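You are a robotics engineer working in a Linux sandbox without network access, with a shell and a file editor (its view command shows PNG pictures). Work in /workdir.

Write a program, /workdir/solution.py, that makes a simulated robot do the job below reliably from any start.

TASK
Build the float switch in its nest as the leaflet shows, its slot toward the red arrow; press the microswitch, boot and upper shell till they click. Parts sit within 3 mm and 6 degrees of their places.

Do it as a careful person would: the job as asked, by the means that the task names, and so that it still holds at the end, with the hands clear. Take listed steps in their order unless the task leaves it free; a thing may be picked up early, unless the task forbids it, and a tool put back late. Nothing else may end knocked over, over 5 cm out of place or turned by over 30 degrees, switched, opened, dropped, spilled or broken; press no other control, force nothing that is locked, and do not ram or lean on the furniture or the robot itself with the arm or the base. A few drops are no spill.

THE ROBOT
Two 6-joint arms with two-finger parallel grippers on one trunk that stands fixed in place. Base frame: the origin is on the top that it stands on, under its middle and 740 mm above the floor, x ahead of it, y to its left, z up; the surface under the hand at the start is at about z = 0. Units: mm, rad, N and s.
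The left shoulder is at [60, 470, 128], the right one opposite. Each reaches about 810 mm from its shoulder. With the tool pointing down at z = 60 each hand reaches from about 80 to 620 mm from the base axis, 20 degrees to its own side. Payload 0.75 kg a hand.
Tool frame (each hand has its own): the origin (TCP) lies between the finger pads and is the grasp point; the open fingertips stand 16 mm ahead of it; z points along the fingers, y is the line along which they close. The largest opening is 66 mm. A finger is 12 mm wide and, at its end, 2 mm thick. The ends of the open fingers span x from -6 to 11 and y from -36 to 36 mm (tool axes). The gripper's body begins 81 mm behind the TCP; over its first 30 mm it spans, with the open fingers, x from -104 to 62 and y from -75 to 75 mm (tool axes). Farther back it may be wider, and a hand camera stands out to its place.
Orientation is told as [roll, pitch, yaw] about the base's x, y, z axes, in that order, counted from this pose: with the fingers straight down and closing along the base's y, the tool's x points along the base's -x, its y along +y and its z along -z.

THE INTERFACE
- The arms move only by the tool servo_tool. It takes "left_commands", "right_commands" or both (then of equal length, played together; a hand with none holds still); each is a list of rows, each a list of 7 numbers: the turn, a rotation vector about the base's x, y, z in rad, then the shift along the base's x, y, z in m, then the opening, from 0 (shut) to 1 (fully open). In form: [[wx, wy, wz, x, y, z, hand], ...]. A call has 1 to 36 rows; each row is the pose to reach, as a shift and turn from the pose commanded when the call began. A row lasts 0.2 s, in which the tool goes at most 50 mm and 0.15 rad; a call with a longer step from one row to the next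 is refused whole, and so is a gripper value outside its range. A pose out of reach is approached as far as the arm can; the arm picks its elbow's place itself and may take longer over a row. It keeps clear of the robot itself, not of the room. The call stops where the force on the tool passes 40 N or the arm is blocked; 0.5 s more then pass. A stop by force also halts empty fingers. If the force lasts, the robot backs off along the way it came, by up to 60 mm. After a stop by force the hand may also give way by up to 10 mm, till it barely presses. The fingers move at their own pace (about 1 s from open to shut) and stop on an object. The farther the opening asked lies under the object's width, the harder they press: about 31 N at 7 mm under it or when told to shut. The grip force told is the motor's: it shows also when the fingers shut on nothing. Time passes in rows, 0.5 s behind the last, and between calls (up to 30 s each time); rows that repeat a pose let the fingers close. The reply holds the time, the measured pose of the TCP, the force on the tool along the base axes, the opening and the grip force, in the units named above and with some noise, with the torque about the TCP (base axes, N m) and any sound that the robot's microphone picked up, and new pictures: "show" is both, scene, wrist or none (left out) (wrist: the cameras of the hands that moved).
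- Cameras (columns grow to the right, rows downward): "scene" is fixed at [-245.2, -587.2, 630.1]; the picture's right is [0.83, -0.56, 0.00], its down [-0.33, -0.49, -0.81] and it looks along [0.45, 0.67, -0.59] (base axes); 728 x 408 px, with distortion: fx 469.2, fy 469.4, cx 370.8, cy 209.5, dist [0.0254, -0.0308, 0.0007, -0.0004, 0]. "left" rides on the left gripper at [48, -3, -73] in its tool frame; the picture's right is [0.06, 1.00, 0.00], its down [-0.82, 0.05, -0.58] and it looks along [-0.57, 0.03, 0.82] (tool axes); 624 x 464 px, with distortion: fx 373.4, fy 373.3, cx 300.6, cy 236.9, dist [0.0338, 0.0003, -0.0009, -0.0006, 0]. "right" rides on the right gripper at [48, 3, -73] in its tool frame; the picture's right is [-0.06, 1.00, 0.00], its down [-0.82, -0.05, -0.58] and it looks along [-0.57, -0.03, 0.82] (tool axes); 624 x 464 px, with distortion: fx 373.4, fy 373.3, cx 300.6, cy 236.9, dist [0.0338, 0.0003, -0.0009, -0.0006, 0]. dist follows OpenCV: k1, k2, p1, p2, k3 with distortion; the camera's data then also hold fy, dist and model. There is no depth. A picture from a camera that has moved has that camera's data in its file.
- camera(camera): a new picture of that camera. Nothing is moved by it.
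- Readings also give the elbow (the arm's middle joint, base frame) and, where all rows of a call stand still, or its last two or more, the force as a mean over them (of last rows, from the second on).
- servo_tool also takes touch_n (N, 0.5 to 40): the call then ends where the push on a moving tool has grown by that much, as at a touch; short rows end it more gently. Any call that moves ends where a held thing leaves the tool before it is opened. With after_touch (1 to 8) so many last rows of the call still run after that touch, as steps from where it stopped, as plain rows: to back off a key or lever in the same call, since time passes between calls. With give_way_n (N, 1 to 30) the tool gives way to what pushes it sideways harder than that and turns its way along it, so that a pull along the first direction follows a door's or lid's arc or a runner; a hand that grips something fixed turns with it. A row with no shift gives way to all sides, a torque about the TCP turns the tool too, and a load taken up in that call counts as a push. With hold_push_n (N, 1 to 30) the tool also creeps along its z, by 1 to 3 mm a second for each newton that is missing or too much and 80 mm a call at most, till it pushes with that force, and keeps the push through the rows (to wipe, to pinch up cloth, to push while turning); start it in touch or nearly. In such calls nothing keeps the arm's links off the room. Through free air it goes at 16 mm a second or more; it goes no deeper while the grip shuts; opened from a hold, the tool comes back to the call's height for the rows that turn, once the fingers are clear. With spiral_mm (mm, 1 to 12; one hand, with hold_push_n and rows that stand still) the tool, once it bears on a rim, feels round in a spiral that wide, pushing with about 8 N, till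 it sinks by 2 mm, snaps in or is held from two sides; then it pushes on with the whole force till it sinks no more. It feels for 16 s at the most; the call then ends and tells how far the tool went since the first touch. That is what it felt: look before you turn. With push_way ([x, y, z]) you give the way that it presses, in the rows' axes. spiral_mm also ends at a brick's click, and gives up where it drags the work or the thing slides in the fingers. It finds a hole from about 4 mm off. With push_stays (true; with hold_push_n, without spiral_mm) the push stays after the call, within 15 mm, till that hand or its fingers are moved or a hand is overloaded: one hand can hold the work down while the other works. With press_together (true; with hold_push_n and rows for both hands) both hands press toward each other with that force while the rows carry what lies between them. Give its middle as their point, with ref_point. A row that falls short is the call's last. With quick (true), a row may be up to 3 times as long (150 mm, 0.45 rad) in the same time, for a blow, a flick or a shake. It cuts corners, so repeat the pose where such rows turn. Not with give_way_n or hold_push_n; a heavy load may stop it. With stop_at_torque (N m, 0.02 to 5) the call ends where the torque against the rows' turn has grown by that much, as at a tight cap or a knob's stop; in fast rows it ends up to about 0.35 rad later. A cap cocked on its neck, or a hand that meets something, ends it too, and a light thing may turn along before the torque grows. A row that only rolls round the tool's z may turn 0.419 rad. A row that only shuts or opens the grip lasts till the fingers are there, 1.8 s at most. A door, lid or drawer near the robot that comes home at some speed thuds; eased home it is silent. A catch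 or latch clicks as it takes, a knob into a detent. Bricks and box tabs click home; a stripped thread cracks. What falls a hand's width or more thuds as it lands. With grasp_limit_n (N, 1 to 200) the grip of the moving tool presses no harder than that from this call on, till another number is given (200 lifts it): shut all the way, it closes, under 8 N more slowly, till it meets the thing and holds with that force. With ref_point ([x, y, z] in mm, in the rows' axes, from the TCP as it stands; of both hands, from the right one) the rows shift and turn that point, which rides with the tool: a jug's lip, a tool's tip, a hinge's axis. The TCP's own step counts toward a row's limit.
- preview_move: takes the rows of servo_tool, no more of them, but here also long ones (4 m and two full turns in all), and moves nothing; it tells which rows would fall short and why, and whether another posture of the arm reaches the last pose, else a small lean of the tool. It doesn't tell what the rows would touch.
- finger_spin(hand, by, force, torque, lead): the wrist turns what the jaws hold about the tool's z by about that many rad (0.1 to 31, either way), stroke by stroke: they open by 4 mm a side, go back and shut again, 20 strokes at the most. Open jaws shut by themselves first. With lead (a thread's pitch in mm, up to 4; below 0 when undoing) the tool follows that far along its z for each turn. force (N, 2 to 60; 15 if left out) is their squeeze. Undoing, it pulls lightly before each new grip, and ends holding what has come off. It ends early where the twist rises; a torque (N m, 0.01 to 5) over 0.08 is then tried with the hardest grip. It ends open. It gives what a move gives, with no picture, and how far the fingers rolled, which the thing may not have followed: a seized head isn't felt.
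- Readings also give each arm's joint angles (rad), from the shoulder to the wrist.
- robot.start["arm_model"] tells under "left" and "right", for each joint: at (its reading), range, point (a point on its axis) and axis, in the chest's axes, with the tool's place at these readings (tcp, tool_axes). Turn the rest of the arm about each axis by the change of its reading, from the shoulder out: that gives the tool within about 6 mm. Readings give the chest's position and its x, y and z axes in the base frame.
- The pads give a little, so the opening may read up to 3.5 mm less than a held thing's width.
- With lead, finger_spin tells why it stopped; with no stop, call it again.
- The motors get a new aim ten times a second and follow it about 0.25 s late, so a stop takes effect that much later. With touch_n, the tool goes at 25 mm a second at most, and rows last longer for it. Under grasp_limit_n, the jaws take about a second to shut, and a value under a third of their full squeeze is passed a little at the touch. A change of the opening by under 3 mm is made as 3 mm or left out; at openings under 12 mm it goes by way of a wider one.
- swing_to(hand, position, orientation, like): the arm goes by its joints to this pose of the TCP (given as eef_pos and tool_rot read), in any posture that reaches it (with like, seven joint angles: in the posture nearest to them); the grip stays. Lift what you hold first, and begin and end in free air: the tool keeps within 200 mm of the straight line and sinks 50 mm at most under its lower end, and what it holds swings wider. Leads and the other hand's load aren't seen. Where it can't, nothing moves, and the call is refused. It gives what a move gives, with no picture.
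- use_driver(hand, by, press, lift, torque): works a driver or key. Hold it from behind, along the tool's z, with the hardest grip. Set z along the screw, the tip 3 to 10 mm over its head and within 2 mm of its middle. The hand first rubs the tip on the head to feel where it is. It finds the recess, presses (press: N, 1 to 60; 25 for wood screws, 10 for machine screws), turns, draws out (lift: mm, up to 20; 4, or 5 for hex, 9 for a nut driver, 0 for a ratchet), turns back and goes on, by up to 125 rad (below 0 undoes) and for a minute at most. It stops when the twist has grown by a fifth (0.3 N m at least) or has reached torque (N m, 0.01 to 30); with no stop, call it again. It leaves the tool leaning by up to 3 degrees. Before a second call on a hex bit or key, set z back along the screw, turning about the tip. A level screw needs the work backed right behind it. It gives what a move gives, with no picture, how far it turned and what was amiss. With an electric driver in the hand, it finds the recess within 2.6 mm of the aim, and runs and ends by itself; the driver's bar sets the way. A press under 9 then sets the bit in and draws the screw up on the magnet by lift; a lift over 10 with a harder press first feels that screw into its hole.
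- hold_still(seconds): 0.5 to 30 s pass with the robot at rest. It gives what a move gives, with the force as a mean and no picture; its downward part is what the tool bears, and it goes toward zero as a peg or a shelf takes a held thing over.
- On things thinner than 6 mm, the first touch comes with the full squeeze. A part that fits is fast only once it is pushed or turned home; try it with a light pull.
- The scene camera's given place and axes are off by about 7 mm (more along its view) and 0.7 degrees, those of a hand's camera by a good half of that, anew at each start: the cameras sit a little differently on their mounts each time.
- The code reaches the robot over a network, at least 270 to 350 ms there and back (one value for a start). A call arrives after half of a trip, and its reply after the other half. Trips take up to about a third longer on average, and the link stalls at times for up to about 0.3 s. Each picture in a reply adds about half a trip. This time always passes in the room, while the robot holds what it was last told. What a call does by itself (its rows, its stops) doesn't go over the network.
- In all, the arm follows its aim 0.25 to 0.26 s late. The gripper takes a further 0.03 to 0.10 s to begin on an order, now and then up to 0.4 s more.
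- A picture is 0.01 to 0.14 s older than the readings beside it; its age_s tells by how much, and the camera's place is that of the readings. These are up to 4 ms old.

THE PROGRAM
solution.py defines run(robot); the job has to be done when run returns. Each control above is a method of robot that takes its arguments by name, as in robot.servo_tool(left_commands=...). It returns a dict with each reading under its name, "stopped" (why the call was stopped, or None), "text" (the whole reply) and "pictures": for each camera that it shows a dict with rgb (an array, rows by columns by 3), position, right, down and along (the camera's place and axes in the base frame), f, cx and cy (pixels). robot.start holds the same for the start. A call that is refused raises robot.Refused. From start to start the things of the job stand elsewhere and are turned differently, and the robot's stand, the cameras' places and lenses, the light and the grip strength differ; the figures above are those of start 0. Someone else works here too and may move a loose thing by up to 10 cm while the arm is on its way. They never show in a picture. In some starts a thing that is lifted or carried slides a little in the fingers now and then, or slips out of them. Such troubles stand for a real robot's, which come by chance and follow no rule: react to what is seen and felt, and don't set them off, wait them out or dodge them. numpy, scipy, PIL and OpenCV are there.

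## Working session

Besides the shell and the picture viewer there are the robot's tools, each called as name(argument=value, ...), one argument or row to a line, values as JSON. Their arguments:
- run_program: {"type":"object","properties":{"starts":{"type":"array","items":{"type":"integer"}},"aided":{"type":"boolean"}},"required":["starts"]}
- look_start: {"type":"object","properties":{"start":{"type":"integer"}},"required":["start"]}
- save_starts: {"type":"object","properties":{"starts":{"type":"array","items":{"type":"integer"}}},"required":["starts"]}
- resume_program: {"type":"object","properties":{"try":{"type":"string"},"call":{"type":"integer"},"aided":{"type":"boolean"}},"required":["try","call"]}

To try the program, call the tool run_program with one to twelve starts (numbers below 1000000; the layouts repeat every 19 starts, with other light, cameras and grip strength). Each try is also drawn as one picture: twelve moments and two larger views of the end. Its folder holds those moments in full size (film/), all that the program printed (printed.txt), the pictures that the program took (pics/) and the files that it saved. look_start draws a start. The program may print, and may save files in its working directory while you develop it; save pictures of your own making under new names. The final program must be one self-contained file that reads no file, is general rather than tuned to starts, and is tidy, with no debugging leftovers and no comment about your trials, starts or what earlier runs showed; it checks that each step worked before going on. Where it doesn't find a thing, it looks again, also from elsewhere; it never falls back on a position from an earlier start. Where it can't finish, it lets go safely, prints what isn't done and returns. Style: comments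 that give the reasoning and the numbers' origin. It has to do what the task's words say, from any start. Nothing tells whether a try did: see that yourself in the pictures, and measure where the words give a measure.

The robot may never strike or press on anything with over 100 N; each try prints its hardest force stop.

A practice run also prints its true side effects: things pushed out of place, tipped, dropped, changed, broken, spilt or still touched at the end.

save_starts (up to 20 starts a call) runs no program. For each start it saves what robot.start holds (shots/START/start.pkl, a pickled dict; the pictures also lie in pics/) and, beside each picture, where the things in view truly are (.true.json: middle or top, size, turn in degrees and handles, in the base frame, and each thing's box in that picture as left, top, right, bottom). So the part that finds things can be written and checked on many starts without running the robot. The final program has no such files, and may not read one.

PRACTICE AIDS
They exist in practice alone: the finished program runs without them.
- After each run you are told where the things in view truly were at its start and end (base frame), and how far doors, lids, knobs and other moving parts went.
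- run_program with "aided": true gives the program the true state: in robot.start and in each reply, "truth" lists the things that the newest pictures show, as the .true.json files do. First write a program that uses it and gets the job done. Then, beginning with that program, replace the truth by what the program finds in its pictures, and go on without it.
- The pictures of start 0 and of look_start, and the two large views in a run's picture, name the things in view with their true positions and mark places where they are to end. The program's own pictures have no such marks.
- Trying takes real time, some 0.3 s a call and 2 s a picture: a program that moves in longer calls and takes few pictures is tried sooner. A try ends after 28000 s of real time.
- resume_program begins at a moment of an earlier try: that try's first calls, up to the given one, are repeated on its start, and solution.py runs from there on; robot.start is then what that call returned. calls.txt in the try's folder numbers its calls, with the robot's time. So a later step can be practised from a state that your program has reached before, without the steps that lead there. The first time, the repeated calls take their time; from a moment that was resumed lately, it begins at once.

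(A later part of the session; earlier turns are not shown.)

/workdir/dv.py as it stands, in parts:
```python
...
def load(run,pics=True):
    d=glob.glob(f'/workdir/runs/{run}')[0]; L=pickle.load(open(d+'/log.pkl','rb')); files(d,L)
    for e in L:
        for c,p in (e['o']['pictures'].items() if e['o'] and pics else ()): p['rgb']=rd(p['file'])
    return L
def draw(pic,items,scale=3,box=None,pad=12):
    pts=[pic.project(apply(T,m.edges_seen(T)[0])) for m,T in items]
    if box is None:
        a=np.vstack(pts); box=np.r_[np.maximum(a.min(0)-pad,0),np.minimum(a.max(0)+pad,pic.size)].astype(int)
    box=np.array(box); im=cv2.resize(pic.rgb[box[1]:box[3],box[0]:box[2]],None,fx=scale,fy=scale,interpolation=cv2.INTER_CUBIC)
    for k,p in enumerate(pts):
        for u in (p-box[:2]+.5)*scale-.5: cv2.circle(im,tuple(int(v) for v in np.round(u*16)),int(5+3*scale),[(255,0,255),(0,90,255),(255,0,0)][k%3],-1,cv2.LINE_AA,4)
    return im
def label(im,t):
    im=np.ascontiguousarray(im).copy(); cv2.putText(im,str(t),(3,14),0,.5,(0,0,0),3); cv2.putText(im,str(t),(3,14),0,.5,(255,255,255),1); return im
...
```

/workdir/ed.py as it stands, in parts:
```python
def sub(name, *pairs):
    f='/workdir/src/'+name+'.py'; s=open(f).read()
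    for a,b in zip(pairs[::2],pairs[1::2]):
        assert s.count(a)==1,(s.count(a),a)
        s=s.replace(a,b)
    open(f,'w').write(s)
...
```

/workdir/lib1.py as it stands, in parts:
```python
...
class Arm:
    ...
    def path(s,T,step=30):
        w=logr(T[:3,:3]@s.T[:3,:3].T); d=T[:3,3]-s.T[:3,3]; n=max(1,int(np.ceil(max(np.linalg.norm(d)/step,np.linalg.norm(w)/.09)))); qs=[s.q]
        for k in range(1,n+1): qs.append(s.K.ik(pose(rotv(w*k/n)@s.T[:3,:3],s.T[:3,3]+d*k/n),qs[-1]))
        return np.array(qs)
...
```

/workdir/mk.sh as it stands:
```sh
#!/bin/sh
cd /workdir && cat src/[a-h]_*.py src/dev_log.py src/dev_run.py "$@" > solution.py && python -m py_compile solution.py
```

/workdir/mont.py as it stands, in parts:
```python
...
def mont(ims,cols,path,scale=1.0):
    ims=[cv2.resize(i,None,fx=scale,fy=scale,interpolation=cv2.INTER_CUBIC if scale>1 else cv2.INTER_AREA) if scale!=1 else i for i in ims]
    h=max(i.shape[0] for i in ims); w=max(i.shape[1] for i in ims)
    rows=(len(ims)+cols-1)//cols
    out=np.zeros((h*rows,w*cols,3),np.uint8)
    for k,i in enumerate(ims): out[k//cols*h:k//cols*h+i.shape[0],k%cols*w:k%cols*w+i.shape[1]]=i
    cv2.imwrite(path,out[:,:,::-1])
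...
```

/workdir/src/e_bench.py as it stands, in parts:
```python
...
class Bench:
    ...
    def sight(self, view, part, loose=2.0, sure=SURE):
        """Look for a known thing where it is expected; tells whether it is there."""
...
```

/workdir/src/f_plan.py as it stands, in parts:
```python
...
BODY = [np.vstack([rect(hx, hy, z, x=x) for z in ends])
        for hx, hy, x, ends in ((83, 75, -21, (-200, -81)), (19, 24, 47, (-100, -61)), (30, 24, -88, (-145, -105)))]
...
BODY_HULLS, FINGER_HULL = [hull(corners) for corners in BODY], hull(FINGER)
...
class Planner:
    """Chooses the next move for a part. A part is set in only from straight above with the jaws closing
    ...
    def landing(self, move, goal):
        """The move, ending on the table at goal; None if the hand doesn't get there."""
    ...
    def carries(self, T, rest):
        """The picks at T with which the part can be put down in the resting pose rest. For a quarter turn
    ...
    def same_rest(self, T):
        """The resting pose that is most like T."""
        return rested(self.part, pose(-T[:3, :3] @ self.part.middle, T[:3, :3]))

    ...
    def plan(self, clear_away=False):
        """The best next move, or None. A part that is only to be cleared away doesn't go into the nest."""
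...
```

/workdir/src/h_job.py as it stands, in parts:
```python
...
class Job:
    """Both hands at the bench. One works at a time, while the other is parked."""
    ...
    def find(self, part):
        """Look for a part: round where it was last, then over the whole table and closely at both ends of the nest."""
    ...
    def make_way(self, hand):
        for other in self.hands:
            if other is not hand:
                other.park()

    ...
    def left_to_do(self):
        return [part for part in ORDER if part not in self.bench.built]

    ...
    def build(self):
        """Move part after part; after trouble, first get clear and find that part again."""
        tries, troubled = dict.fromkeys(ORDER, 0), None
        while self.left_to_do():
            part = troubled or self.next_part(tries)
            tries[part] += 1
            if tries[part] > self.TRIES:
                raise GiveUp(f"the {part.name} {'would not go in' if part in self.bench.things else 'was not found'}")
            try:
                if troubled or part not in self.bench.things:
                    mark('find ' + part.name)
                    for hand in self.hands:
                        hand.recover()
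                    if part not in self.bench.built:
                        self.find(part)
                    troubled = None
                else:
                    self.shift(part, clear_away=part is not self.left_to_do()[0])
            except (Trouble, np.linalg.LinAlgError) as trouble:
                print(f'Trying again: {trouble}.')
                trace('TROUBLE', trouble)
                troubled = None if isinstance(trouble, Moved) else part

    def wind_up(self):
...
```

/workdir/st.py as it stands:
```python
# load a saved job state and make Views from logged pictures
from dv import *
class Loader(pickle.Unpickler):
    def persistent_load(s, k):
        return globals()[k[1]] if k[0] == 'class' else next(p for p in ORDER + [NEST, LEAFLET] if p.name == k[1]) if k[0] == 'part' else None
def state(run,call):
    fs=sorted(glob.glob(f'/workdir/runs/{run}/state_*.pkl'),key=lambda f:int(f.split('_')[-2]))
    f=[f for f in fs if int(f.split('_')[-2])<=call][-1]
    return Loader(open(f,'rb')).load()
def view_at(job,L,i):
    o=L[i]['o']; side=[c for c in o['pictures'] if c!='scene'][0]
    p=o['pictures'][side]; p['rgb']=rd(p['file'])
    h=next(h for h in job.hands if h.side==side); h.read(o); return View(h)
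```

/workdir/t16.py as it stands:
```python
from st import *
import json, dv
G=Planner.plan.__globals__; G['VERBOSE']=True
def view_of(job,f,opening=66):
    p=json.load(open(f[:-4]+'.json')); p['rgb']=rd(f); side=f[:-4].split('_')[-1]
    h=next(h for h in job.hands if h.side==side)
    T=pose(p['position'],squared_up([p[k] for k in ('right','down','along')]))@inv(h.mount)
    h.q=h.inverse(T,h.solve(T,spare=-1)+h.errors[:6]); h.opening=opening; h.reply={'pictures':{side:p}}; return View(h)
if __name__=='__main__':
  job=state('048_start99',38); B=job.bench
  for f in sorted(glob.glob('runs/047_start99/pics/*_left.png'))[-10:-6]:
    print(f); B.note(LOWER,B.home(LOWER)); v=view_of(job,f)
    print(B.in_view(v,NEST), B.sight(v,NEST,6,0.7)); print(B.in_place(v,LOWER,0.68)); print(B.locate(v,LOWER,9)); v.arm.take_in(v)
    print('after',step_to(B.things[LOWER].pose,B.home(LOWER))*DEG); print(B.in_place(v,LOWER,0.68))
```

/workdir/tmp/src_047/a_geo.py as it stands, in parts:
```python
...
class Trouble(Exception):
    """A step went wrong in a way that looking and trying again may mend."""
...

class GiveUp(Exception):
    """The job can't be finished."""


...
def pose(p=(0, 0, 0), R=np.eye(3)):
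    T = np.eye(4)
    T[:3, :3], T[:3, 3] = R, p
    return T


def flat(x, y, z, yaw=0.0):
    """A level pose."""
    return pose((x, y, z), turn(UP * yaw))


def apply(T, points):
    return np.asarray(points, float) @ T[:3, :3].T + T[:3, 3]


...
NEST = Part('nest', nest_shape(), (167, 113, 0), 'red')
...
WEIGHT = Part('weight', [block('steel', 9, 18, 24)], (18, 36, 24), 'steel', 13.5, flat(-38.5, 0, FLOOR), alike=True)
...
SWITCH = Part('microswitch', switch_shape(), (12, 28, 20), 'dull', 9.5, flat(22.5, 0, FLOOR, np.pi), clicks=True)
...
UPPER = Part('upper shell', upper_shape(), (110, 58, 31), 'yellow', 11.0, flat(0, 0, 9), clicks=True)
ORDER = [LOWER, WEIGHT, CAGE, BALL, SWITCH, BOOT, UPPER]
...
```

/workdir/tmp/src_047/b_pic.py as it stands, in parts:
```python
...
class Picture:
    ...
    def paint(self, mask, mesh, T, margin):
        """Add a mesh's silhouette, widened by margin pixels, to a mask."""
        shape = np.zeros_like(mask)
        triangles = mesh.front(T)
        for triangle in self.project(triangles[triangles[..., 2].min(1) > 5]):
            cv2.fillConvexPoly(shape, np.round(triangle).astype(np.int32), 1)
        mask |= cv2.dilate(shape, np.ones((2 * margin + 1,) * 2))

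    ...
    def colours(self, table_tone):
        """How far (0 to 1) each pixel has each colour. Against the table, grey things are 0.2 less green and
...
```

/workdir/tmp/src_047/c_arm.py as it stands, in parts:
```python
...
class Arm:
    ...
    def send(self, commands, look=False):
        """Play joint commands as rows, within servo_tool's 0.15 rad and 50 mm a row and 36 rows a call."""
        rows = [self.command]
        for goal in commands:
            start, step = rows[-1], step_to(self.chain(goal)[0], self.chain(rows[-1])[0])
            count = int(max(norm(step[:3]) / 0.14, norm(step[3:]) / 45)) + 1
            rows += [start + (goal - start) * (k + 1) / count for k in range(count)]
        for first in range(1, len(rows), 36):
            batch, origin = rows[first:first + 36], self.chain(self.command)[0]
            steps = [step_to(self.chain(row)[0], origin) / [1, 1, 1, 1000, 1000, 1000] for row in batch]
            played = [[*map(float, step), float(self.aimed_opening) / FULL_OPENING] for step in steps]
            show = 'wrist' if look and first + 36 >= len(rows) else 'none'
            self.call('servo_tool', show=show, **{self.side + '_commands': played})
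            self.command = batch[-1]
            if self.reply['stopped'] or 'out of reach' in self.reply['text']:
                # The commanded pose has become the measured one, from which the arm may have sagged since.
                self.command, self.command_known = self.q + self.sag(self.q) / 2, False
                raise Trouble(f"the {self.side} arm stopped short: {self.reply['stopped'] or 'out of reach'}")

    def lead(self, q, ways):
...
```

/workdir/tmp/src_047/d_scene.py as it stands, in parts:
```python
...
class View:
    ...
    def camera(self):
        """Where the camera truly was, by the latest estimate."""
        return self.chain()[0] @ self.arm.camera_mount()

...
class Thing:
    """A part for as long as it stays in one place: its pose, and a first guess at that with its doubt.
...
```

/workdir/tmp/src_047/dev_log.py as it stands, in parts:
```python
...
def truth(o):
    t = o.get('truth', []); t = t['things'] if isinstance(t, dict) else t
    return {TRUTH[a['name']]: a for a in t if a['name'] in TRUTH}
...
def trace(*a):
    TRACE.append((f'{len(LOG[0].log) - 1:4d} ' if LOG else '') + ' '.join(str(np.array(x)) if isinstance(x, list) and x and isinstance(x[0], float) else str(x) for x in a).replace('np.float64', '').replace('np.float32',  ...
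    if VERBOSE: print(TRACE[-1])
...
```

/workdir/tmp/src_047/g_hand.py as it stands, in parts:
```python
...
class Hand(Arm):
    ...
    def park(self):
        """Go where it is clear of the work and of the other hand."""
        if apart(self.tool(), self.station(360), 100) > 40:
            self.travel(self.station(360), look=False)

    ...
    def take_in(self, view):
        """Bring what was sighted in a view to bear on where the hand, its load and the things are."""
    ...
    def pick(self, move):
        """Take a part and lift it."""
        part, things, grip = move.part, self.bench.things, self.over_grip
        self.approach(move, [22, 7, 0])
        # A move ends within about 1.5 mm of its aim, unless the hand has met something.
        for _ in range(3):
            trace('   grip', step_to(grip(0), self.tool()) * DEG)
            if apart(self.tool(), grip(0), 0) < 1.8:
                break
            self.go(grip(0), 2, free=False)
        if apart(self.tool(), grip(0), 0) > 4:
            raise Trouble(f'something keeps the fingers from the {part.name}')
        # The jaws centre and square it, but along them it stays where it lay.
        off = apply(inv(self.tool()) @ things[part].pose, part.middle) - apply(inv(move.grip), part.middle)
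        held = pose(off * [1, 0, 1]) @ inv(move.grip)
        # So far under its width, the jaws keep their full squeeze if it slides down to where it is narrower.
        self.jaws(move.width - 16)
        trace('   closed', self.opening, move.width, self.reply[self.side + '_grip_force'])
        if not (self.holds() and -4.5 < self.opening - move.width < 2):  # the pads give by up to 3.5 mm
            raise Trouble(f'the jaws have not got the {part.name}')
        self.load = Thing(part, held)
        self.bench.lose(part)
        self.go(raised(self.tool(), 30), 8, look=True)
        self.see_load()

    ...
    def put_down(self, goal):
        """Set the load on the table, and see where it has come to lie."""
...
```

View /workdir/tmp/a.png

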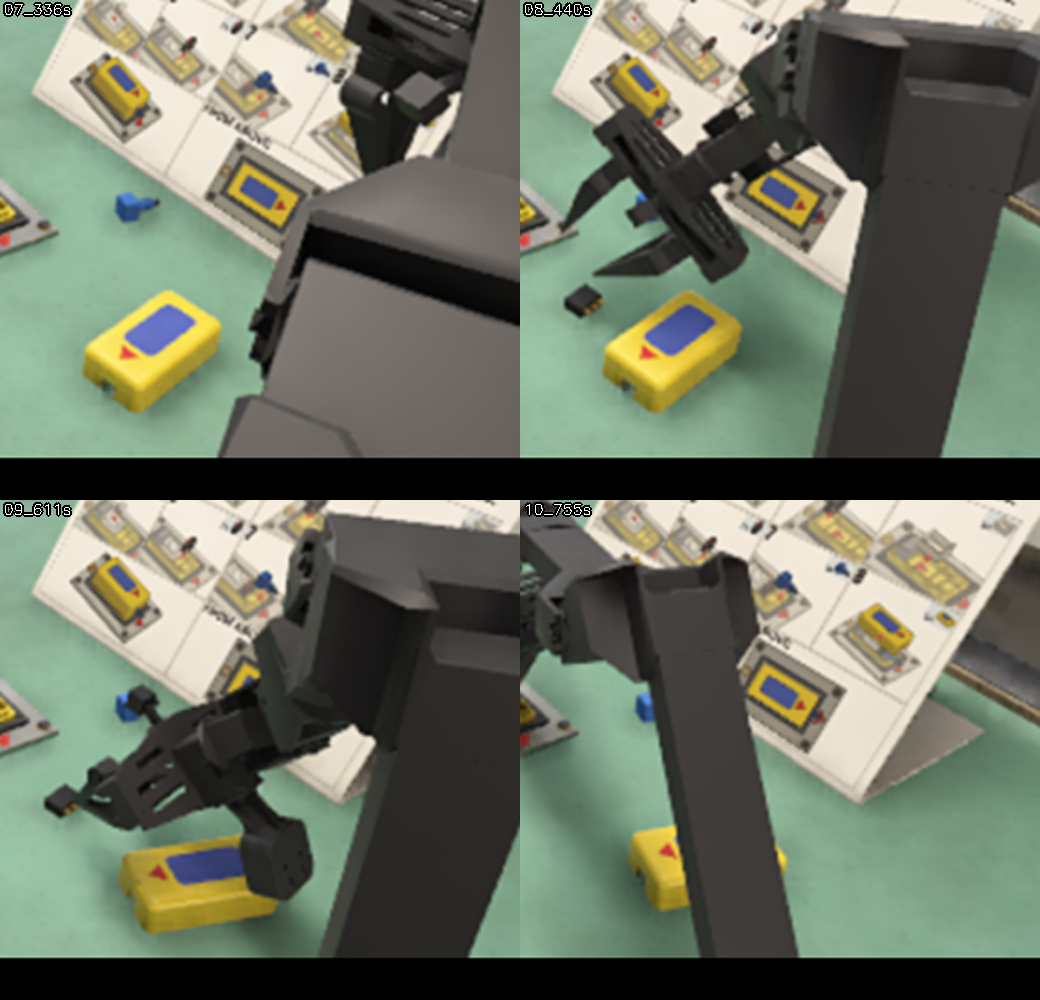

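View /workdir/tmp/b.png

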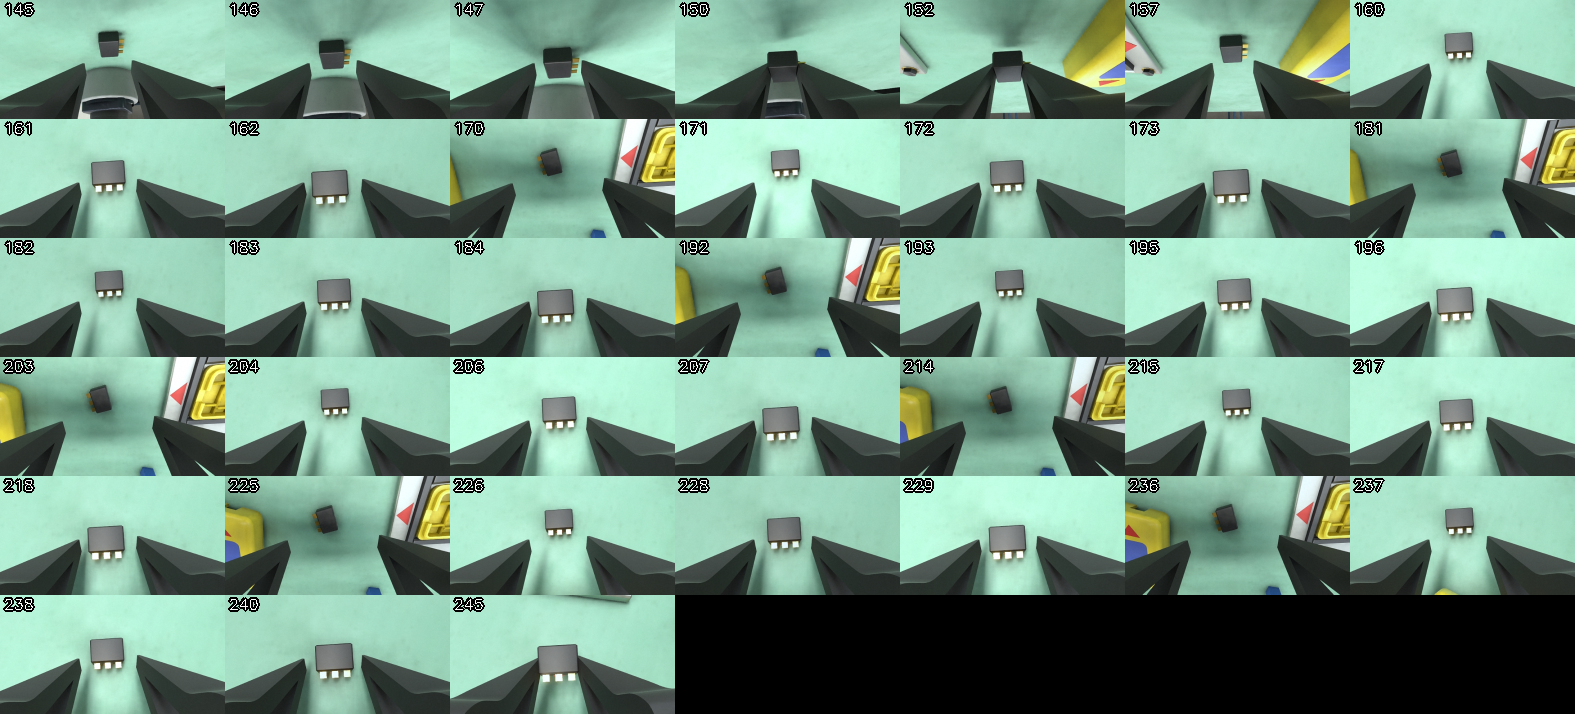

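```bash
cd /workdir && cat > t20.py <<'EOF'
from t16 import *
G['VERBOSE']=False
job=state('048_start101',133); B=job.bench; T0=B.things[UPPER].pose
P=Planner(B,job.hands,SWITCH); m=P.plan(); tool=B.things[SWITCH].pose@m.grip
ims=[]
for n in (152,157,170,181,192,203,214,225,236):
    v=view_of(job,f'runs/047_start101/pics/{n}_right.png',66 if n>160 else 30); C=inv(v.camera())
    if n>160: B.sight(v,NEST,6,0.7) and v.arm.take_in(v); C=inv(v.camera())
    yel=v.colours()['yellow']; yel=cv2.resize(yel,(624,464)) if yel.shape!=(464,624) else yel
    free=~v.picture.covered.astype(bool); free[:,312:]&=n<160
    def score(T):
        s=np.zeros_like(v.picture.covered); v.picture.paint(s,UPPER.mesh,C@T,0); s=s.astype(bool)
        y=(yel>0.5)&free; lab=(v.colours()['label']>0.5)|(v.colours()['red']>0.5)
        return -((s&free&~y&~lab).sum()+(y&~s).sum())
    best=max(((score(T0@flat(x,y,0,a)),x,y,a) for x in range(-40,41,10) for y in range(-10,71,5) for a in np.radians(range(-40,21,5))))
    T=T0@flat(best[1],best[2],0,best[3]); L=apply(inv(tool)@T,UPPER.skin)
    print(n,score(T0),best[0],T[:2,3].round(),round(np.degrees(best[3])),[round(float((L@k[:,:3].T+k[:,3]).max(1).min()),1) for k in BODY_HULLS],flush=True)
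    ims.append(label(draw(v.picture,[(UPPER.mesh,C@T0),(UPPER.mesh,C@T)],1,(0,0,624,330)),n))
mont(ims,3,'tmp/a.png')
EOF
timeout 560 python t20.py 2>&1 | tail -20
```

```text
152 -2011 -2011 [ 263. -176.] 0 [4.4, 56.3, 28.4]
157 -2822 -2777 [ 253. -178.] 0 [4.6, 56.1, 28.6]
170 -25720 -1958 [ 256. -248.] -25 [-13.5, 95.9, -6.9]
181 -22526 -2120 [ 265. -242.] -20 [-13.6, 94.6, -6.8]
192 -21243 -2289 [ 264. -237.] -25 [-13.5, 88.5, -6.9]
203 -19200 -2390 [ 272. -225.] -20 [-13.5, 83.4, -6.2]
214 -15411 -2346 [ 271. -220.] -25 [-13.5, 77.3, -5.8]
225 -13644 -2584 [ 270. -215.] -35 [-13.5, 69.6, -6.2]
236 -12812 -2437 [ 278. -204.] -25 [-13.4, 66.1, 3.4]
```

View /workdir/tmp/a.png

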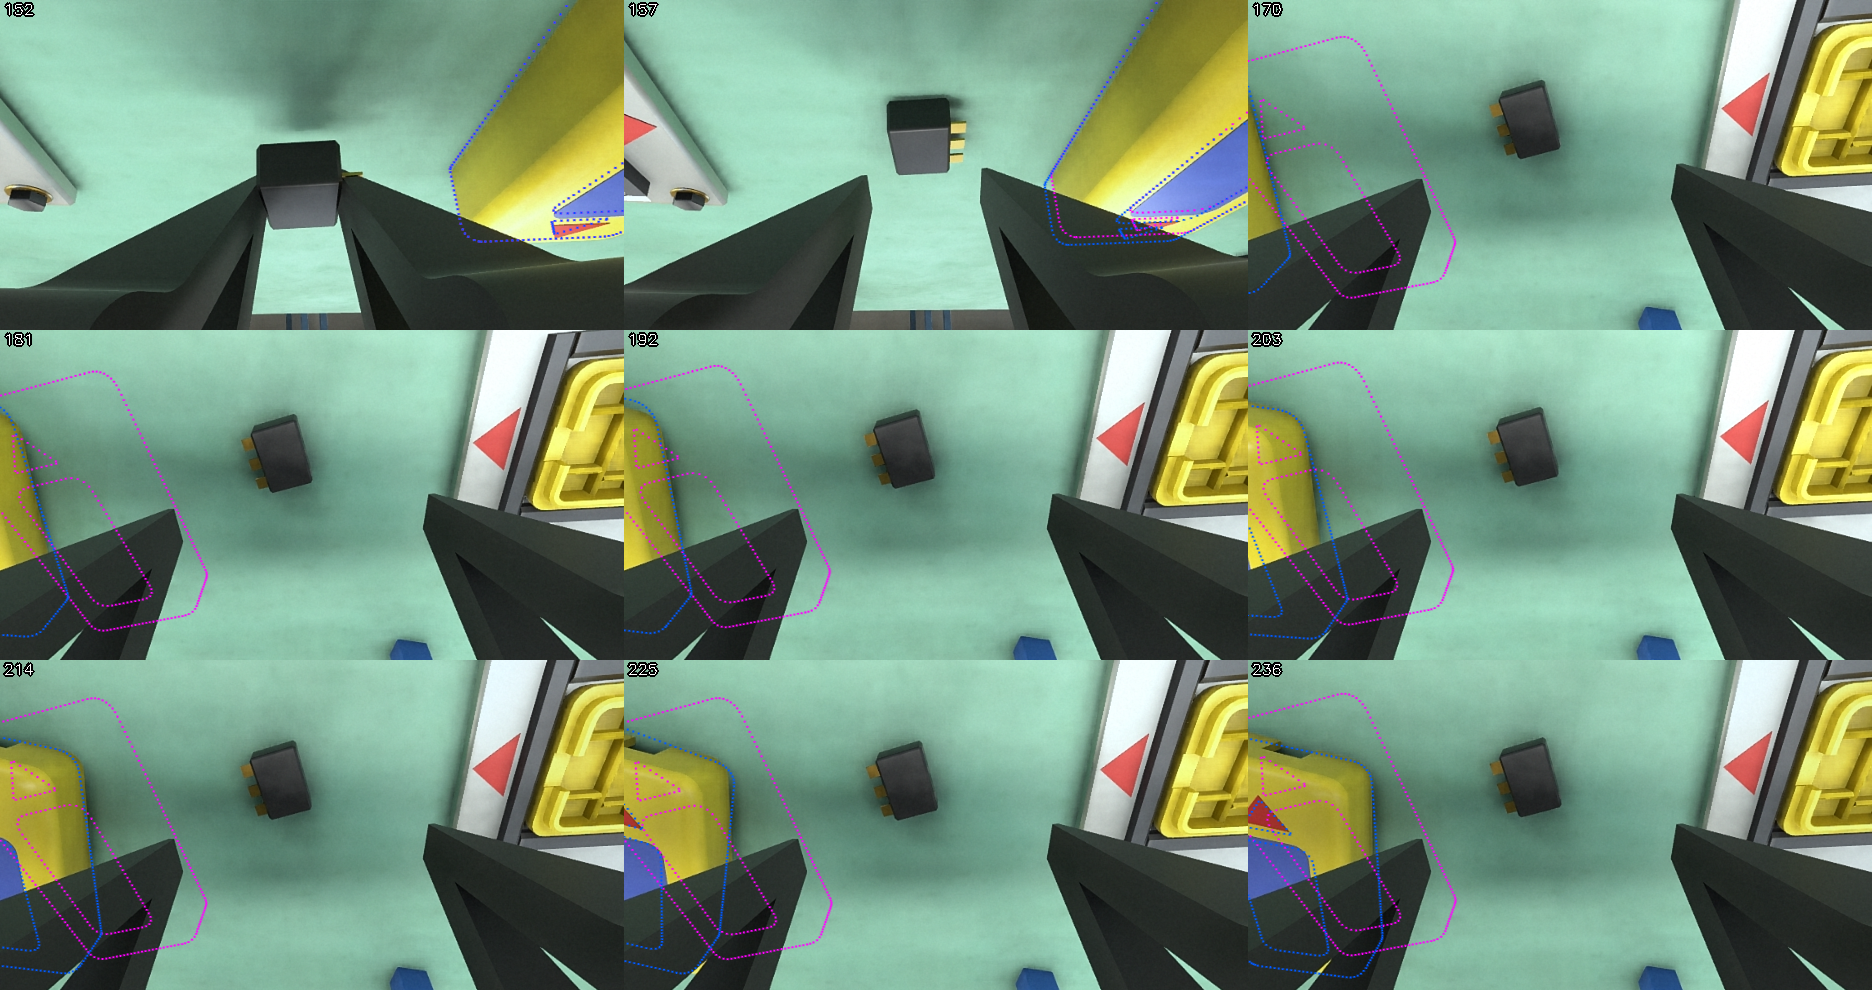

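```bash
cd /workdir
cat > tmp/e2.py <<'EOF'
import sys; sys.path.insert(0,'/workdir')
from ed import *
sub('a_geo','''class GiveUp(Exception):''','''class Blocked(Trouble):
    """An empty hand has met something where its way was thought free."""


class GiveUp(Exception):''')
sub('c_arm','''                raise Trouble(f"the {self.side} arm stopped short: {self.reply['stopped'] or 'out of reach'}")
''','''                kind = Blocked if self.reply['stopped'] and not self.load else Trouble
                raise kind(f"the {self.side} arm stopped short: {self.reply['stopped'] or 'out of reach'}")
''')
sub('g_hand','''raise Trouble(f'something keeps''','''raise Blocked(f'something keeps''')
sub('h_job','''        """Move part after part; after trouble, first get clear and find that part again."""
        tries, troubled = dict.fromkeys(ORDER, 0), None
''','''        """Move part after part; after trouble, first get clear and find that part again.
        What has blocked a hand may be any loose part that has come to lie elsewhere: then find them all."""
        tries, troubled, blocked = dict.fromkeys(ORDER, 0), None, False
''','''                    if part not in self.bench.built:
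                        self.find(part)
                    troubled = None
''','''                    for sought in self.left_to_do():
                        if sought is part or blocked:
                            self.find(sought)
                    troubled, blocked = None, False
''','''                troubled = None if isinstance(trouble, Moved) else part
''','''                troubled, blocked = None if isinstance(trouble, Moved) else part, isinstance(trouble, Blocked)
''')
EOF
python tmp/e2.py; cat src/dev_run.py src/x_one.py src/dev_log.py
```

```text
import io, os, glob
class Saver(pickle.Pickler):
    def persistent_id(s, o):
        if isinstance(o, type) and o.__module__ == __name__: return ('class', o.__name__)
        if isinstance(o, Part): return ('part', o.name)
        if isinstance(o, Logged): return ('robot', 0)
        if isinstance(o, Picture) or isinstance(o, dict) and 'pictures' in o: return ('none', 0)
class Loader(pickle.Unpickler):
    def persistent_load(s, k):
        return globals()[k[1]] if k[0] == 'class' else next(p for p in ORDER + [NEST, LEAFLET] if p.name == k[1]) if k[0] == 'part' else LOG[0] if k[0] == 'robot' and LOG else None
_shift = Job.shift
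def shift(self, *a, **k):
    if LOG: Saver(open('state_%d_%.1f.pkl' % (len(LOG[0].log) - 1, LOG[0].last['clock']), 'wb')).dump(self)
    return _shift(self, *a, **k)
Job.shift = shift
_calibrate, _job_init = Job.calibrate, Job.__init__
def job_init(self, robot):
    robot.last = start = robot.start
    if start['clock'] < 1: return _job_init(self, robot)
    for f in sorted(glob.glob('/workdir/runs/*/state_*.pkl'))[::-1]:
        if abs(float(f.split('_')[-1][:-4]) - start['clock']) < 3:
            job = Loader(open(f, 'rb')).load()
            if all(norm(h.chain(h.q)[0][:3, 3] - start[h.side + '_eef_pos']) < 3 for h in job.hands if h.load is None and h.side in start['pictures']):
                trace('RESUMED', f); self.__dict__.update(job.__dict__); self.resumed = True
                for h in self.hands: h.heard = ''; h.read(start); h.command_known = True
                return
    raise GiveUp('no saved state')
Job.__init__ = job_init
Job.calibrate = lambda self: None if getattr(self, 'resumed', 0) else _calibrate(self)
_run = run
def run(robot):
    robot = Logged(robot); LOG.append(robot); t0 = time.process_time()
    try: _run(robot)
    except Exception: traceback.print_exc(limit=-3); trace(traceback.format_exc())
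    trace('END cpu', round(time.process_time() - t0), 'clock', robot.last['clock'], 'pics', sum(len(e['o']['pictures']) for e in robot.log if e['o']))
    robot.save(); open('trace.txt', 'w').write('\n'.join(TRACE) + '\n'); print(TRACE[-1])


# dev experiment: one drag with given lean, jaw direction, tip place in the shell's frame, and shift
def one_drag(self, lean, jaw, tip, shift):
    bench = self.bench
    T = bench.things[UPPER].pose; P = Planner(bench, self.hands, UPPER); arm = self.hands[1]
    R = turn(UP * np.radians(jaw)) @ tool_turn(0, (0, np.radians(lean)))
    tool = pose(apply(T, np.array(tip, float)) - R @ TIP, R)
    move = Drag(arm, UPPER, inv(T) @ tool, 0, 40, 0).to(pose(np.r_[shift, 0]) @ T, 0)
    print('tip', apply(tool, TIP), 'q', arm.solve(tool, spare=-0.1) * 100, 'room', np.min([room(P.points, pose(np.r_[shift, 0] * s) @ tool, 0)[:2] for s in np.linspace(0, 1, 10)], 0))
    return move
def build(self):
    move = one_drag(self, *ONE)
    self.make_way(move.arm); move.arm.drag(move)
    print(*[t for t in TRACE if 'on top' in t or 'dragged' in t], sep='\n')
Job.build = build
Job.wind_up = lambda self: self.look_down(pose((70, -190, 0)), 290, 0)


import pickle, time, traceback, copy
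np.set_printoptions(linewidth=220, suppress=True, precision=1)
class Logged:
    def __init__(s, robot):
        s._r, s.start, s.Refused, s.log, s.tag = robot, robot.start, robot.Refused, [], ''
        s.log.append(dict(name='start', kw={}, o=s.strip(robot.start), tag=''))
    def strip(s, o):
        o = dict(o); o['pictures'] = {k: {a: b for a, b in p.items() if a != 'rgb'} for k, p in o.get('pictures', {}).items()}; return o
    def __getattr__(s, name):
        def call(**kw):
            e = dict(name=name, kw=copy.deepcopy(kw), o=None, tag=s.tag); s.log.append(e)
            o = getattr(s._r, name)(**kw); e['o'] = s.strip(o); s.last = o; return o
        return call
    def save(s): pickle.dump(s.log, open('log.pkl', 'wb'))
TRUTH = {'lower float shell': LOWER, 'ballast weight': WEIGHT, 'ball cage': CAGE, 'steel ball': BALL, 'microswitch': SWITCH, 'cable boot': BOOT, 'upper float shell': UPPER}
def truth(o):
    t = o.get('truth', []); t = t['things'] if isinstance(t, dict) else t
    return {TRUTH[a['name']]: a for a in t if a['name'] in TRUTH}
_follow = Arm.follow
def follow(self, path, look=False, free=True, press=0):
    lag = self.lag.copy(); q0 = self.q
    r = _follow(self, path, look, free, press)
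    steps = np.diff(np.vstack([q0, *path]), axis=0)
    if hasattr(self.robot, 'log'): self.robot.log[-1]['move'] = dict(side=self.side, q0=q0, goal=path[-1], q=self.q, lag=lag, ways=np.sign(steps[-1]) * (abs(steps).sum(0) > .0006), last=steps[-1], n=len(path), free=free)
    return r
Arm.follow = follow
DEG = np.array([57.3] * 3 + [1] * 3)
TRACE = []
def trace(*a):
    TRACE.append((f'{len(LOG[0].log) - 1:4d} ' if LOG else '') + ' '.join(str(np.array(x)) if isinstance(x, list) and x and isinstance(x[0], float) else str(x) for x in a).replace('np.float64', '').replace('np.float32', ''))
    if VERBOSE: print(TRACE[-1])
VERBOSE = False
LOG = []
def mark(tag):
    if LOG: LOG[0].tag = tag
_settle = EdgeFit.settle
def settle(self, *a, **k):
    r = _settle(self, *a, **k)
    if LOG: LOG[0].log[-1].setdefault('fits', []).append((getattr(self, 'name', None), self.T, self.score))
    return r
EdgeFit.settle = settle
_init = EdgeFit.__init__
def init(self, picture, mesh, *a, **k):
    _init(self, picture, mesh, *a, **k); self.name = next((p.name for p in ORDER + [NEST] if p.mesh is mesh), None)
EdgeFit.__init__ = init
```

```bash
cd /workdir && cat > src/x_blocked.py <<'EOF'


# dev experiment: the upper shell is put 7 cm farther out, and the program is left believing in the old place
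_build = Job.build
def build(self):
    bench = self.bench
    old = bench.things[UPPER].pose; P = Planner(bench, self.hands, UPPER)
    goal = flat(256, -244, 0, np.arctan2(old[1, 0], old[0, 0]) - np.radians(25))
    move = next(filter(None, (P.landing(m, goal) for m in P.carries(old, P.same_rest(old)))))
    self.make_way(move.arm); move.arm.pick(move); move.arm.put_down(goal)
    move.arm.park()
    trace('SET', bench.things[UPPER].pose[:3, 3])
    bench.things[UPPER] = Thing(UPPER, old)
    _build(self)
Job.build = build
EOF
./mk.sh src/x_blocked.py && sed -n 131,135p runs/048_start101/calls.txt
```

```text
131 469.2 s servo_tool
132 470.6 s servo_tool
133 473.5 s servo_tool
134 482.3 s servo_tool
135 488.2 s servo_tool
```

resume_program(
  try="048_start101",
  call=133,
  aided=true,
)

```text
start 101: the program ran to its end; ended at 831 s after 119 calls; force stops 0; side effects: none; picture: runs/050_start101/film.png
truly, at the start (base frame, mm): lower float shell middle [348.0, 206.0, 8.0], turned -123.0 degrees; ballast weight middle [305.0, 331.0, 12.0], turned -49.0 degrees; ball cage middle [363.0, 34.0, 11.0], turned -113.0 degrees; steel ball middle [64.0, 123.0, 10.0], turned 35.0 degrees; microswitch middle [101.0, -39.0, 6.0], turned -109.0 degrees; cable boot middle [384.0, -25.0, 11.0], turned -14.0 degrees; upper float shell middle [265.0, -179.0, 16.0], turned -170.0 degrees; float switch leaflet middle [535.0, 4.0, 133.0], turned -87.0 degrees
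truly, at the end (base frame, mm): lower float shell middle [240.0, 70.0, 16.0], turned -90.0 degrees; ballast weight middle [298.0, 228.0, 12.0], turned -68.0 degrees; ball cage middle [240.0, 77.0, 23.0], turned 90.0 degrees; steel ball middle [240.0, 76.0, 25.0], turned -53.0 degrees; microswitch middle [240.0, 47.0, 22.0], turned -90.0 degrees; cable boot middle [241.0, 20.0, 23.0], turned -90.0 degrees; upper float shell middle [240.0, 70.0, 33.0], turned -90.0 degrees
Trying again: something keeps the fingers from the microswitch.
The float switch is built.
 119 END cpu 23 clock 830.9 pics 63
```

```bash
cd /workdir && grep -n -E "RESUMED|SET|MOVE|TROUBLE|in place|locate|found" runs/050_start101/trace.txt | cut -c1-170 | head -60; sed -n 57,100p runs/048_start101/trace.txt | cut -c1-170; python - <<'EOF'
from dv import *
L=load('050_start101',False)
for e in L[:40]:
    if e['o'] and 'truth' in e['o']:
        t=truth(e['o'])
        if WEIGHT in t: print(e['i'],t[WEIGHT]['centre'])
EOF
```

```text
1:   0 RESUMED /workdir/runs/048_start101/state_133_473.5.pkl
2:   1     locate upper shell 0.98 0.83 [-0.1 -0.3 -0.2  0.8  0.  -0.2]
4:   2     locate upper shell 0.97 0.85 [-0.1 -0.1 -0.   0.1 -0.1 -0.1]
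6:   3     locate upper shell 0.95 0.83 [-0.2  0.1  0.1  0.2 -0.1  0.1]
14:  13     locate upper shell 0.98 0.84 [-0.1 -0.1  0.1  0.   0.2 -0.1]
15:  15 SET [ 256.4 -243.3   -0. ]
16:  15 MOVE microswitch right [240. -90.   0.] tilt 40 cost 13.8 at [237.5 -79.7   6.1]
17:  16     locate microswitch 0.89 1.0 [ 0.5  0.2 -0.3  1.9  0.7 -0.3]
19:  17     locate microswitch 0.91 1.0 [ 0.2  0.  -0.1 -0.  -0.2 -0.3]
21:  18     locate microswitch 0.92 1.0 [ 0.4  0.2  0.   0.2  0.5 -0. ]
26:  22 TROUBLE something keeps the fingers from the microswitch
27:  25     locate microswitch 0.83 1.0 [-1.  -1.6  0.  -1.6 -0.6 -0.6]
28:  25     locate boot 0.84 1.0 [ 0.  -0.3 -0.1 -0.1 -0.4  0.5]
29:  26     locate boot 0.83 1.0 [ 0.5 -0.2  0.3  0.9  0.4  1. ]
30:  27     locate upper shell 0.0 0.84 [-0.   0.1 -0.7  3.1 -8.6  0.8]
32:  27     locate microswitch 0.83 0.81 [ 0.2  0.4  0.2  0.6 -0.3  0.3]
33:  27 MOVE microswitch right [200.5 -57.    6.1] tilt 0 cost 16.4 at [238.3 -80.2   6.1]
34:  28     locate microswitch 0.85 1.0 [ 0.8  0.5 -0.1 -0.2  0.2 -0.6]
36:  29     locate microswitch 0.83 1.0 [ 0.5  0.3  0.1 -0.   0.3 -0.8]
38:  30     locate microswitch 0.82 1.0 [ 0.2  0.1 -0.   0.2  0.1 -0.5]
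45:  39     locate microswitch 0.78 1.0 [-0.1  0.7 -0.  -0.4  0.  -0.7]
46:  39 MOVE microswitch right [210. -60.   0.] tilt 47 cost 13.2 at [200.  -57.1   6.1]
47:  40     locate microswitch 0.84 1.0 [-0.  -0.1  0.2  0.5  1.   0.4]
49:  41     locate microswitch 0.84 1.0 [ 0.  -0.  -0.1  0.6 -0.1  0.1]
51:  42     locate microswitch 0.86 1.0 [ 0.  -0.1 -0.2  0.6 -0.1  0. ]
58:  52     locate microswitch 0.89 1.0 [-0.2 -0.2 -0.2 -0.   0.   0.2]
59:  52 MOVE microswitch right into nest tilt 0 cost 1.0 at [210.2 -59.    0. ]
60:  54     locate microswitch 0.8 1.0 [ 0.   0.1 -0.  -1.1 -0.7 -0.8]
62:  55     locate microswitch 0.76 1.0 [-0.  -0.   0.1  0.5  0.  -0.7]
64:  56     locate microswitch 0.8 1.0 [-0.   0.1 -0.   0.  -0.2 -0.8]
101:  73 MOVE boot right into nest tilt 0 cost 0.4 at [372.8 -19.1   0. ]
102:  74     locate boot 0.78 1.0 [ 0.1  0.3 -0.1 -0.2  0.4  0.7]
104:  75     locate boot 0.74 1.0 [ 0.   0.1 -0.   0.3 -0.   0.6]
106:  76     locate boot 0.73 1.0 [-0.   0.1  0.1  0.3 -0.3  0.5]
157:  97 MOVE upper shell right into nest tilt 0 cost 3.4 at [ 252.3 -233.3   -0. ]
158:  99     locate upper shell 0.94 1.0 [ 0.   0.1 -0.   5.9 -1.8 -0. ]
160: 100     locate upper shell 0.93 1.0 [-0.1  0.  -0.1  0.2 -0.2 -0.2]
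162: 101     locate upper shell 0.92 0.97 [-0.  -0.1 -0.1  0.4  0.  -0.2]
  53     sight nest 0.84 0.37 [-0.1  0.  -0.1 -0.2 -0.4  0.4]
  53     in place lower shell 0.71 [ 0.   0.  -0.  -0.   0.1 -0.1]
  53 MOVE weight left into nest tilt 0 cost 0.0 at [301.5 334.1   0. ]
  54     locate weight 0.68 1.0 [ 0.5 -0.3  0.2 -0.6  0.5  0.3]
  54     instead ((0.66), (0.68), array([ 0. ,  0. , -1.4, -0.8, -0. , -0. ]))
  54    off [  0.    0.2   0.1  -1.6   1.2 -50.7]
  55     locate weight 0.71 1.0 [ 0.4  0.3 -0.1  0.  -0.4 -1.3]
  55    off [  0.3  -0.2  -0.1  -0.2   0.1 -22.4]
  56     locate weight 0.7 1.0 [ 0.2  0.3 -0.2  0.2 -0.3 -1. ]
  56    off [-0.   0.  -0.2  0.1  0.1 -7.1]
  57    grip [-0.1 -0.1 -0.2 -0.3  0.1 -0.4]
  58    closed 35.4 36.0 33.0
  59     load 0.83 0.69 [ 0.   0.2  0.1 -0.1  0.   0.5] [ 0.   0.1  0.  -0.   0.   0.2] 
  60 TROUBLE the left arm stopped short: stopped in row 9 (left hand): the held thing left the tool; the commanded pose is now the measured one
  63     locate weight 0.0 1.0 [ 0.   0.   0.  -2.1  2.  -1.4]
  63     instead ((0.59), (0.71), array([ -0. ,  -0. , -12.1,   6.4,  46.7,  -0. ]))
  63 MOVE weight left into nest tilt 0 cost 0.1 at [300.9 281.7   0. ]
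  64     locate weight 0.79 1.0 [-0.3  0.   0.2  0.2 -0.9 -0.2]
  64    off [ -0.    0.   -0.1   0.4  -1.3 -48.9]
  65     locate weight 0.74 1.0 [-0.2  0.2 -0.   0.2 -0.4 -0.8]
  65    off [ -0.1  -0.1  -0.    0.7  -0.2 -22.8]
  66     locate weight 0.77 1.0 [-0.2  0.1  0.1 -0.   0.2 -0.6]
  66    off [ 0.2 -0.2  0.3 -0.3  0.1 -7.5]
  67    grip [-0.2  0.  -0.4 -1.  -0.4  0.9]
  68    closed 35.4 36.0 32.7
  69     load 0.81 0.68 [-0.1 -0.5  0.1 -0.1  0.  -1. ] [-0.  -0.4  0.1 -0.3  0.  -0.5] 
  71     load 0.8 0.67 [ 0.  -0.1  0.  -0.   0.1  1.5] [ 0.  -0.1 -0.   0.3  0.1  0.7] 
  71     sight nest 0.84 0.48 [ 0.   0.1 -0.1 -0.2 -0.7  0.2]
  71     sight lower shell 0.71 0.67 [ 0.1  0.1 -0.  -0.4 -0.3  0.2]
  71    hover 32 [ 0.5  0.1  0.1 -0.5  0.8 30.7]
  72     load 0.77 0.69 [-0.  -0.1  0.1  0.1  0.1  1.4] [-0.  -0.1  0.   0.3  0.1  0.7] 
  72     sight nest 0.82 0.46 [-0.   0.1 -0.1 -0.2 -0.4  0.4]
  72     sight lower shell 0.72 0.71 [-0.   0.2 -0.1 -0.2 -0.4  0.4]
  72    hover 13 [-0.3  0.  -0.2  0.2 -0.3 12.8]
  73     load 0.77 0.69 [ 0.   0.5 -0.   0.2  0.1  1.5] [ 0.   0.3 -0.   0.5  0.1  0.8] 
  73     sight nest 0.79 0.46 [ 0.1  0.1 -0.1 -0.3 -0.2  0.4]
  73     sight lower shell 0.72 0.71 [ 0.1  0.1 -0.  -0.3 -0.2  0.4]
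  73    hover 8 [ 0.5 -0.1 -0.1  0.5  0.1  8. ]
  74    down [-0.1 -0.1  0.1  1.1 -0.4  1. ] [ 4.5 -8.   3.3] 
  75    press 4 [-0.2  0.1  0.1  1.  -0.4  0.8] [ 2.2 -4.8 12.7] 
  76    relaxed [-0.2  0.1  0.1  1.1 -0.4  0.9] [1.2 0.3 4.9] 
  78     sight nest 0.82 0.53 [-0.1  0.  -0.1 -0.1 -0.1  0.4]
  78     sight lower shell 0.72 0.89 [ 0.1  0.1 -0.2  0.4 -0.8  0.3]
  78     in place weight 0.75 [-0.   0.1 -0.1  0.5  0.   0.3]
0 [298.0, 228.0, 12.0]
1 [298.0, 228.0, 12.0]
2 [298.0, 228.0, 12.0]
3 [298.0, 228.0, 12.0]
4 [298.0, 228.0, 12.0]
5 [298.0, 228.0, 12.0]
6 [298.0, 228.0, 12.0]
7 [298.0, 228.0, 12.0]
8 [298.0, 228.0, 12.0]
9 [298.0, 228.0, 12.0]
10 [298.0, 228.0, 12.0]
11 [298.0, 228.0, 12.0]
12 [298.0, 228.0, 12.0]
13 [298.0, 228.0, 12.0]
14 [298.0, 228.0, 12.0]
15 [298.0, 228.0, 12.0]
16 [298.0, 228.0, 12.0]
17 [298.0, 228.0, 12.0]
18 [298.0, 228.0, 12.0]
19 [298.0, 228.0, 12.0]
20 [298.0, 228.0, 12.0]
21 [298.0, 228.0, 12.0]
22 [298.0, 228.0, 12.0]
23 [298.0, 228.0, 12.0]
24 [298.0, 228.0, 12.0]
25 [298.0, 228.0, 12.0]
26 [298.0, 228.0, 12.0]
27 [298.0, 228.0, 12.0]
28 [298.0, 228.0, 12.0]
29 [298.0, 228.0, 12.0]
30 [298.0, 228.0, 12.0]
31 [298.0, 228.0, 12.0]
32 [298.0, 228.0, 12.0]
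33 [298.0, 228.0, 12.0]
34 [298.0, 228.0, 12.0]
35 [298.0, 228.0, 12.0]
36 [298.0, 228.0, 12.0]
37 [298.0, 228.0, 12.0]
38 [298.0, 228.0, 12.0]
39 [298.0, 228.0, 12.0]
```

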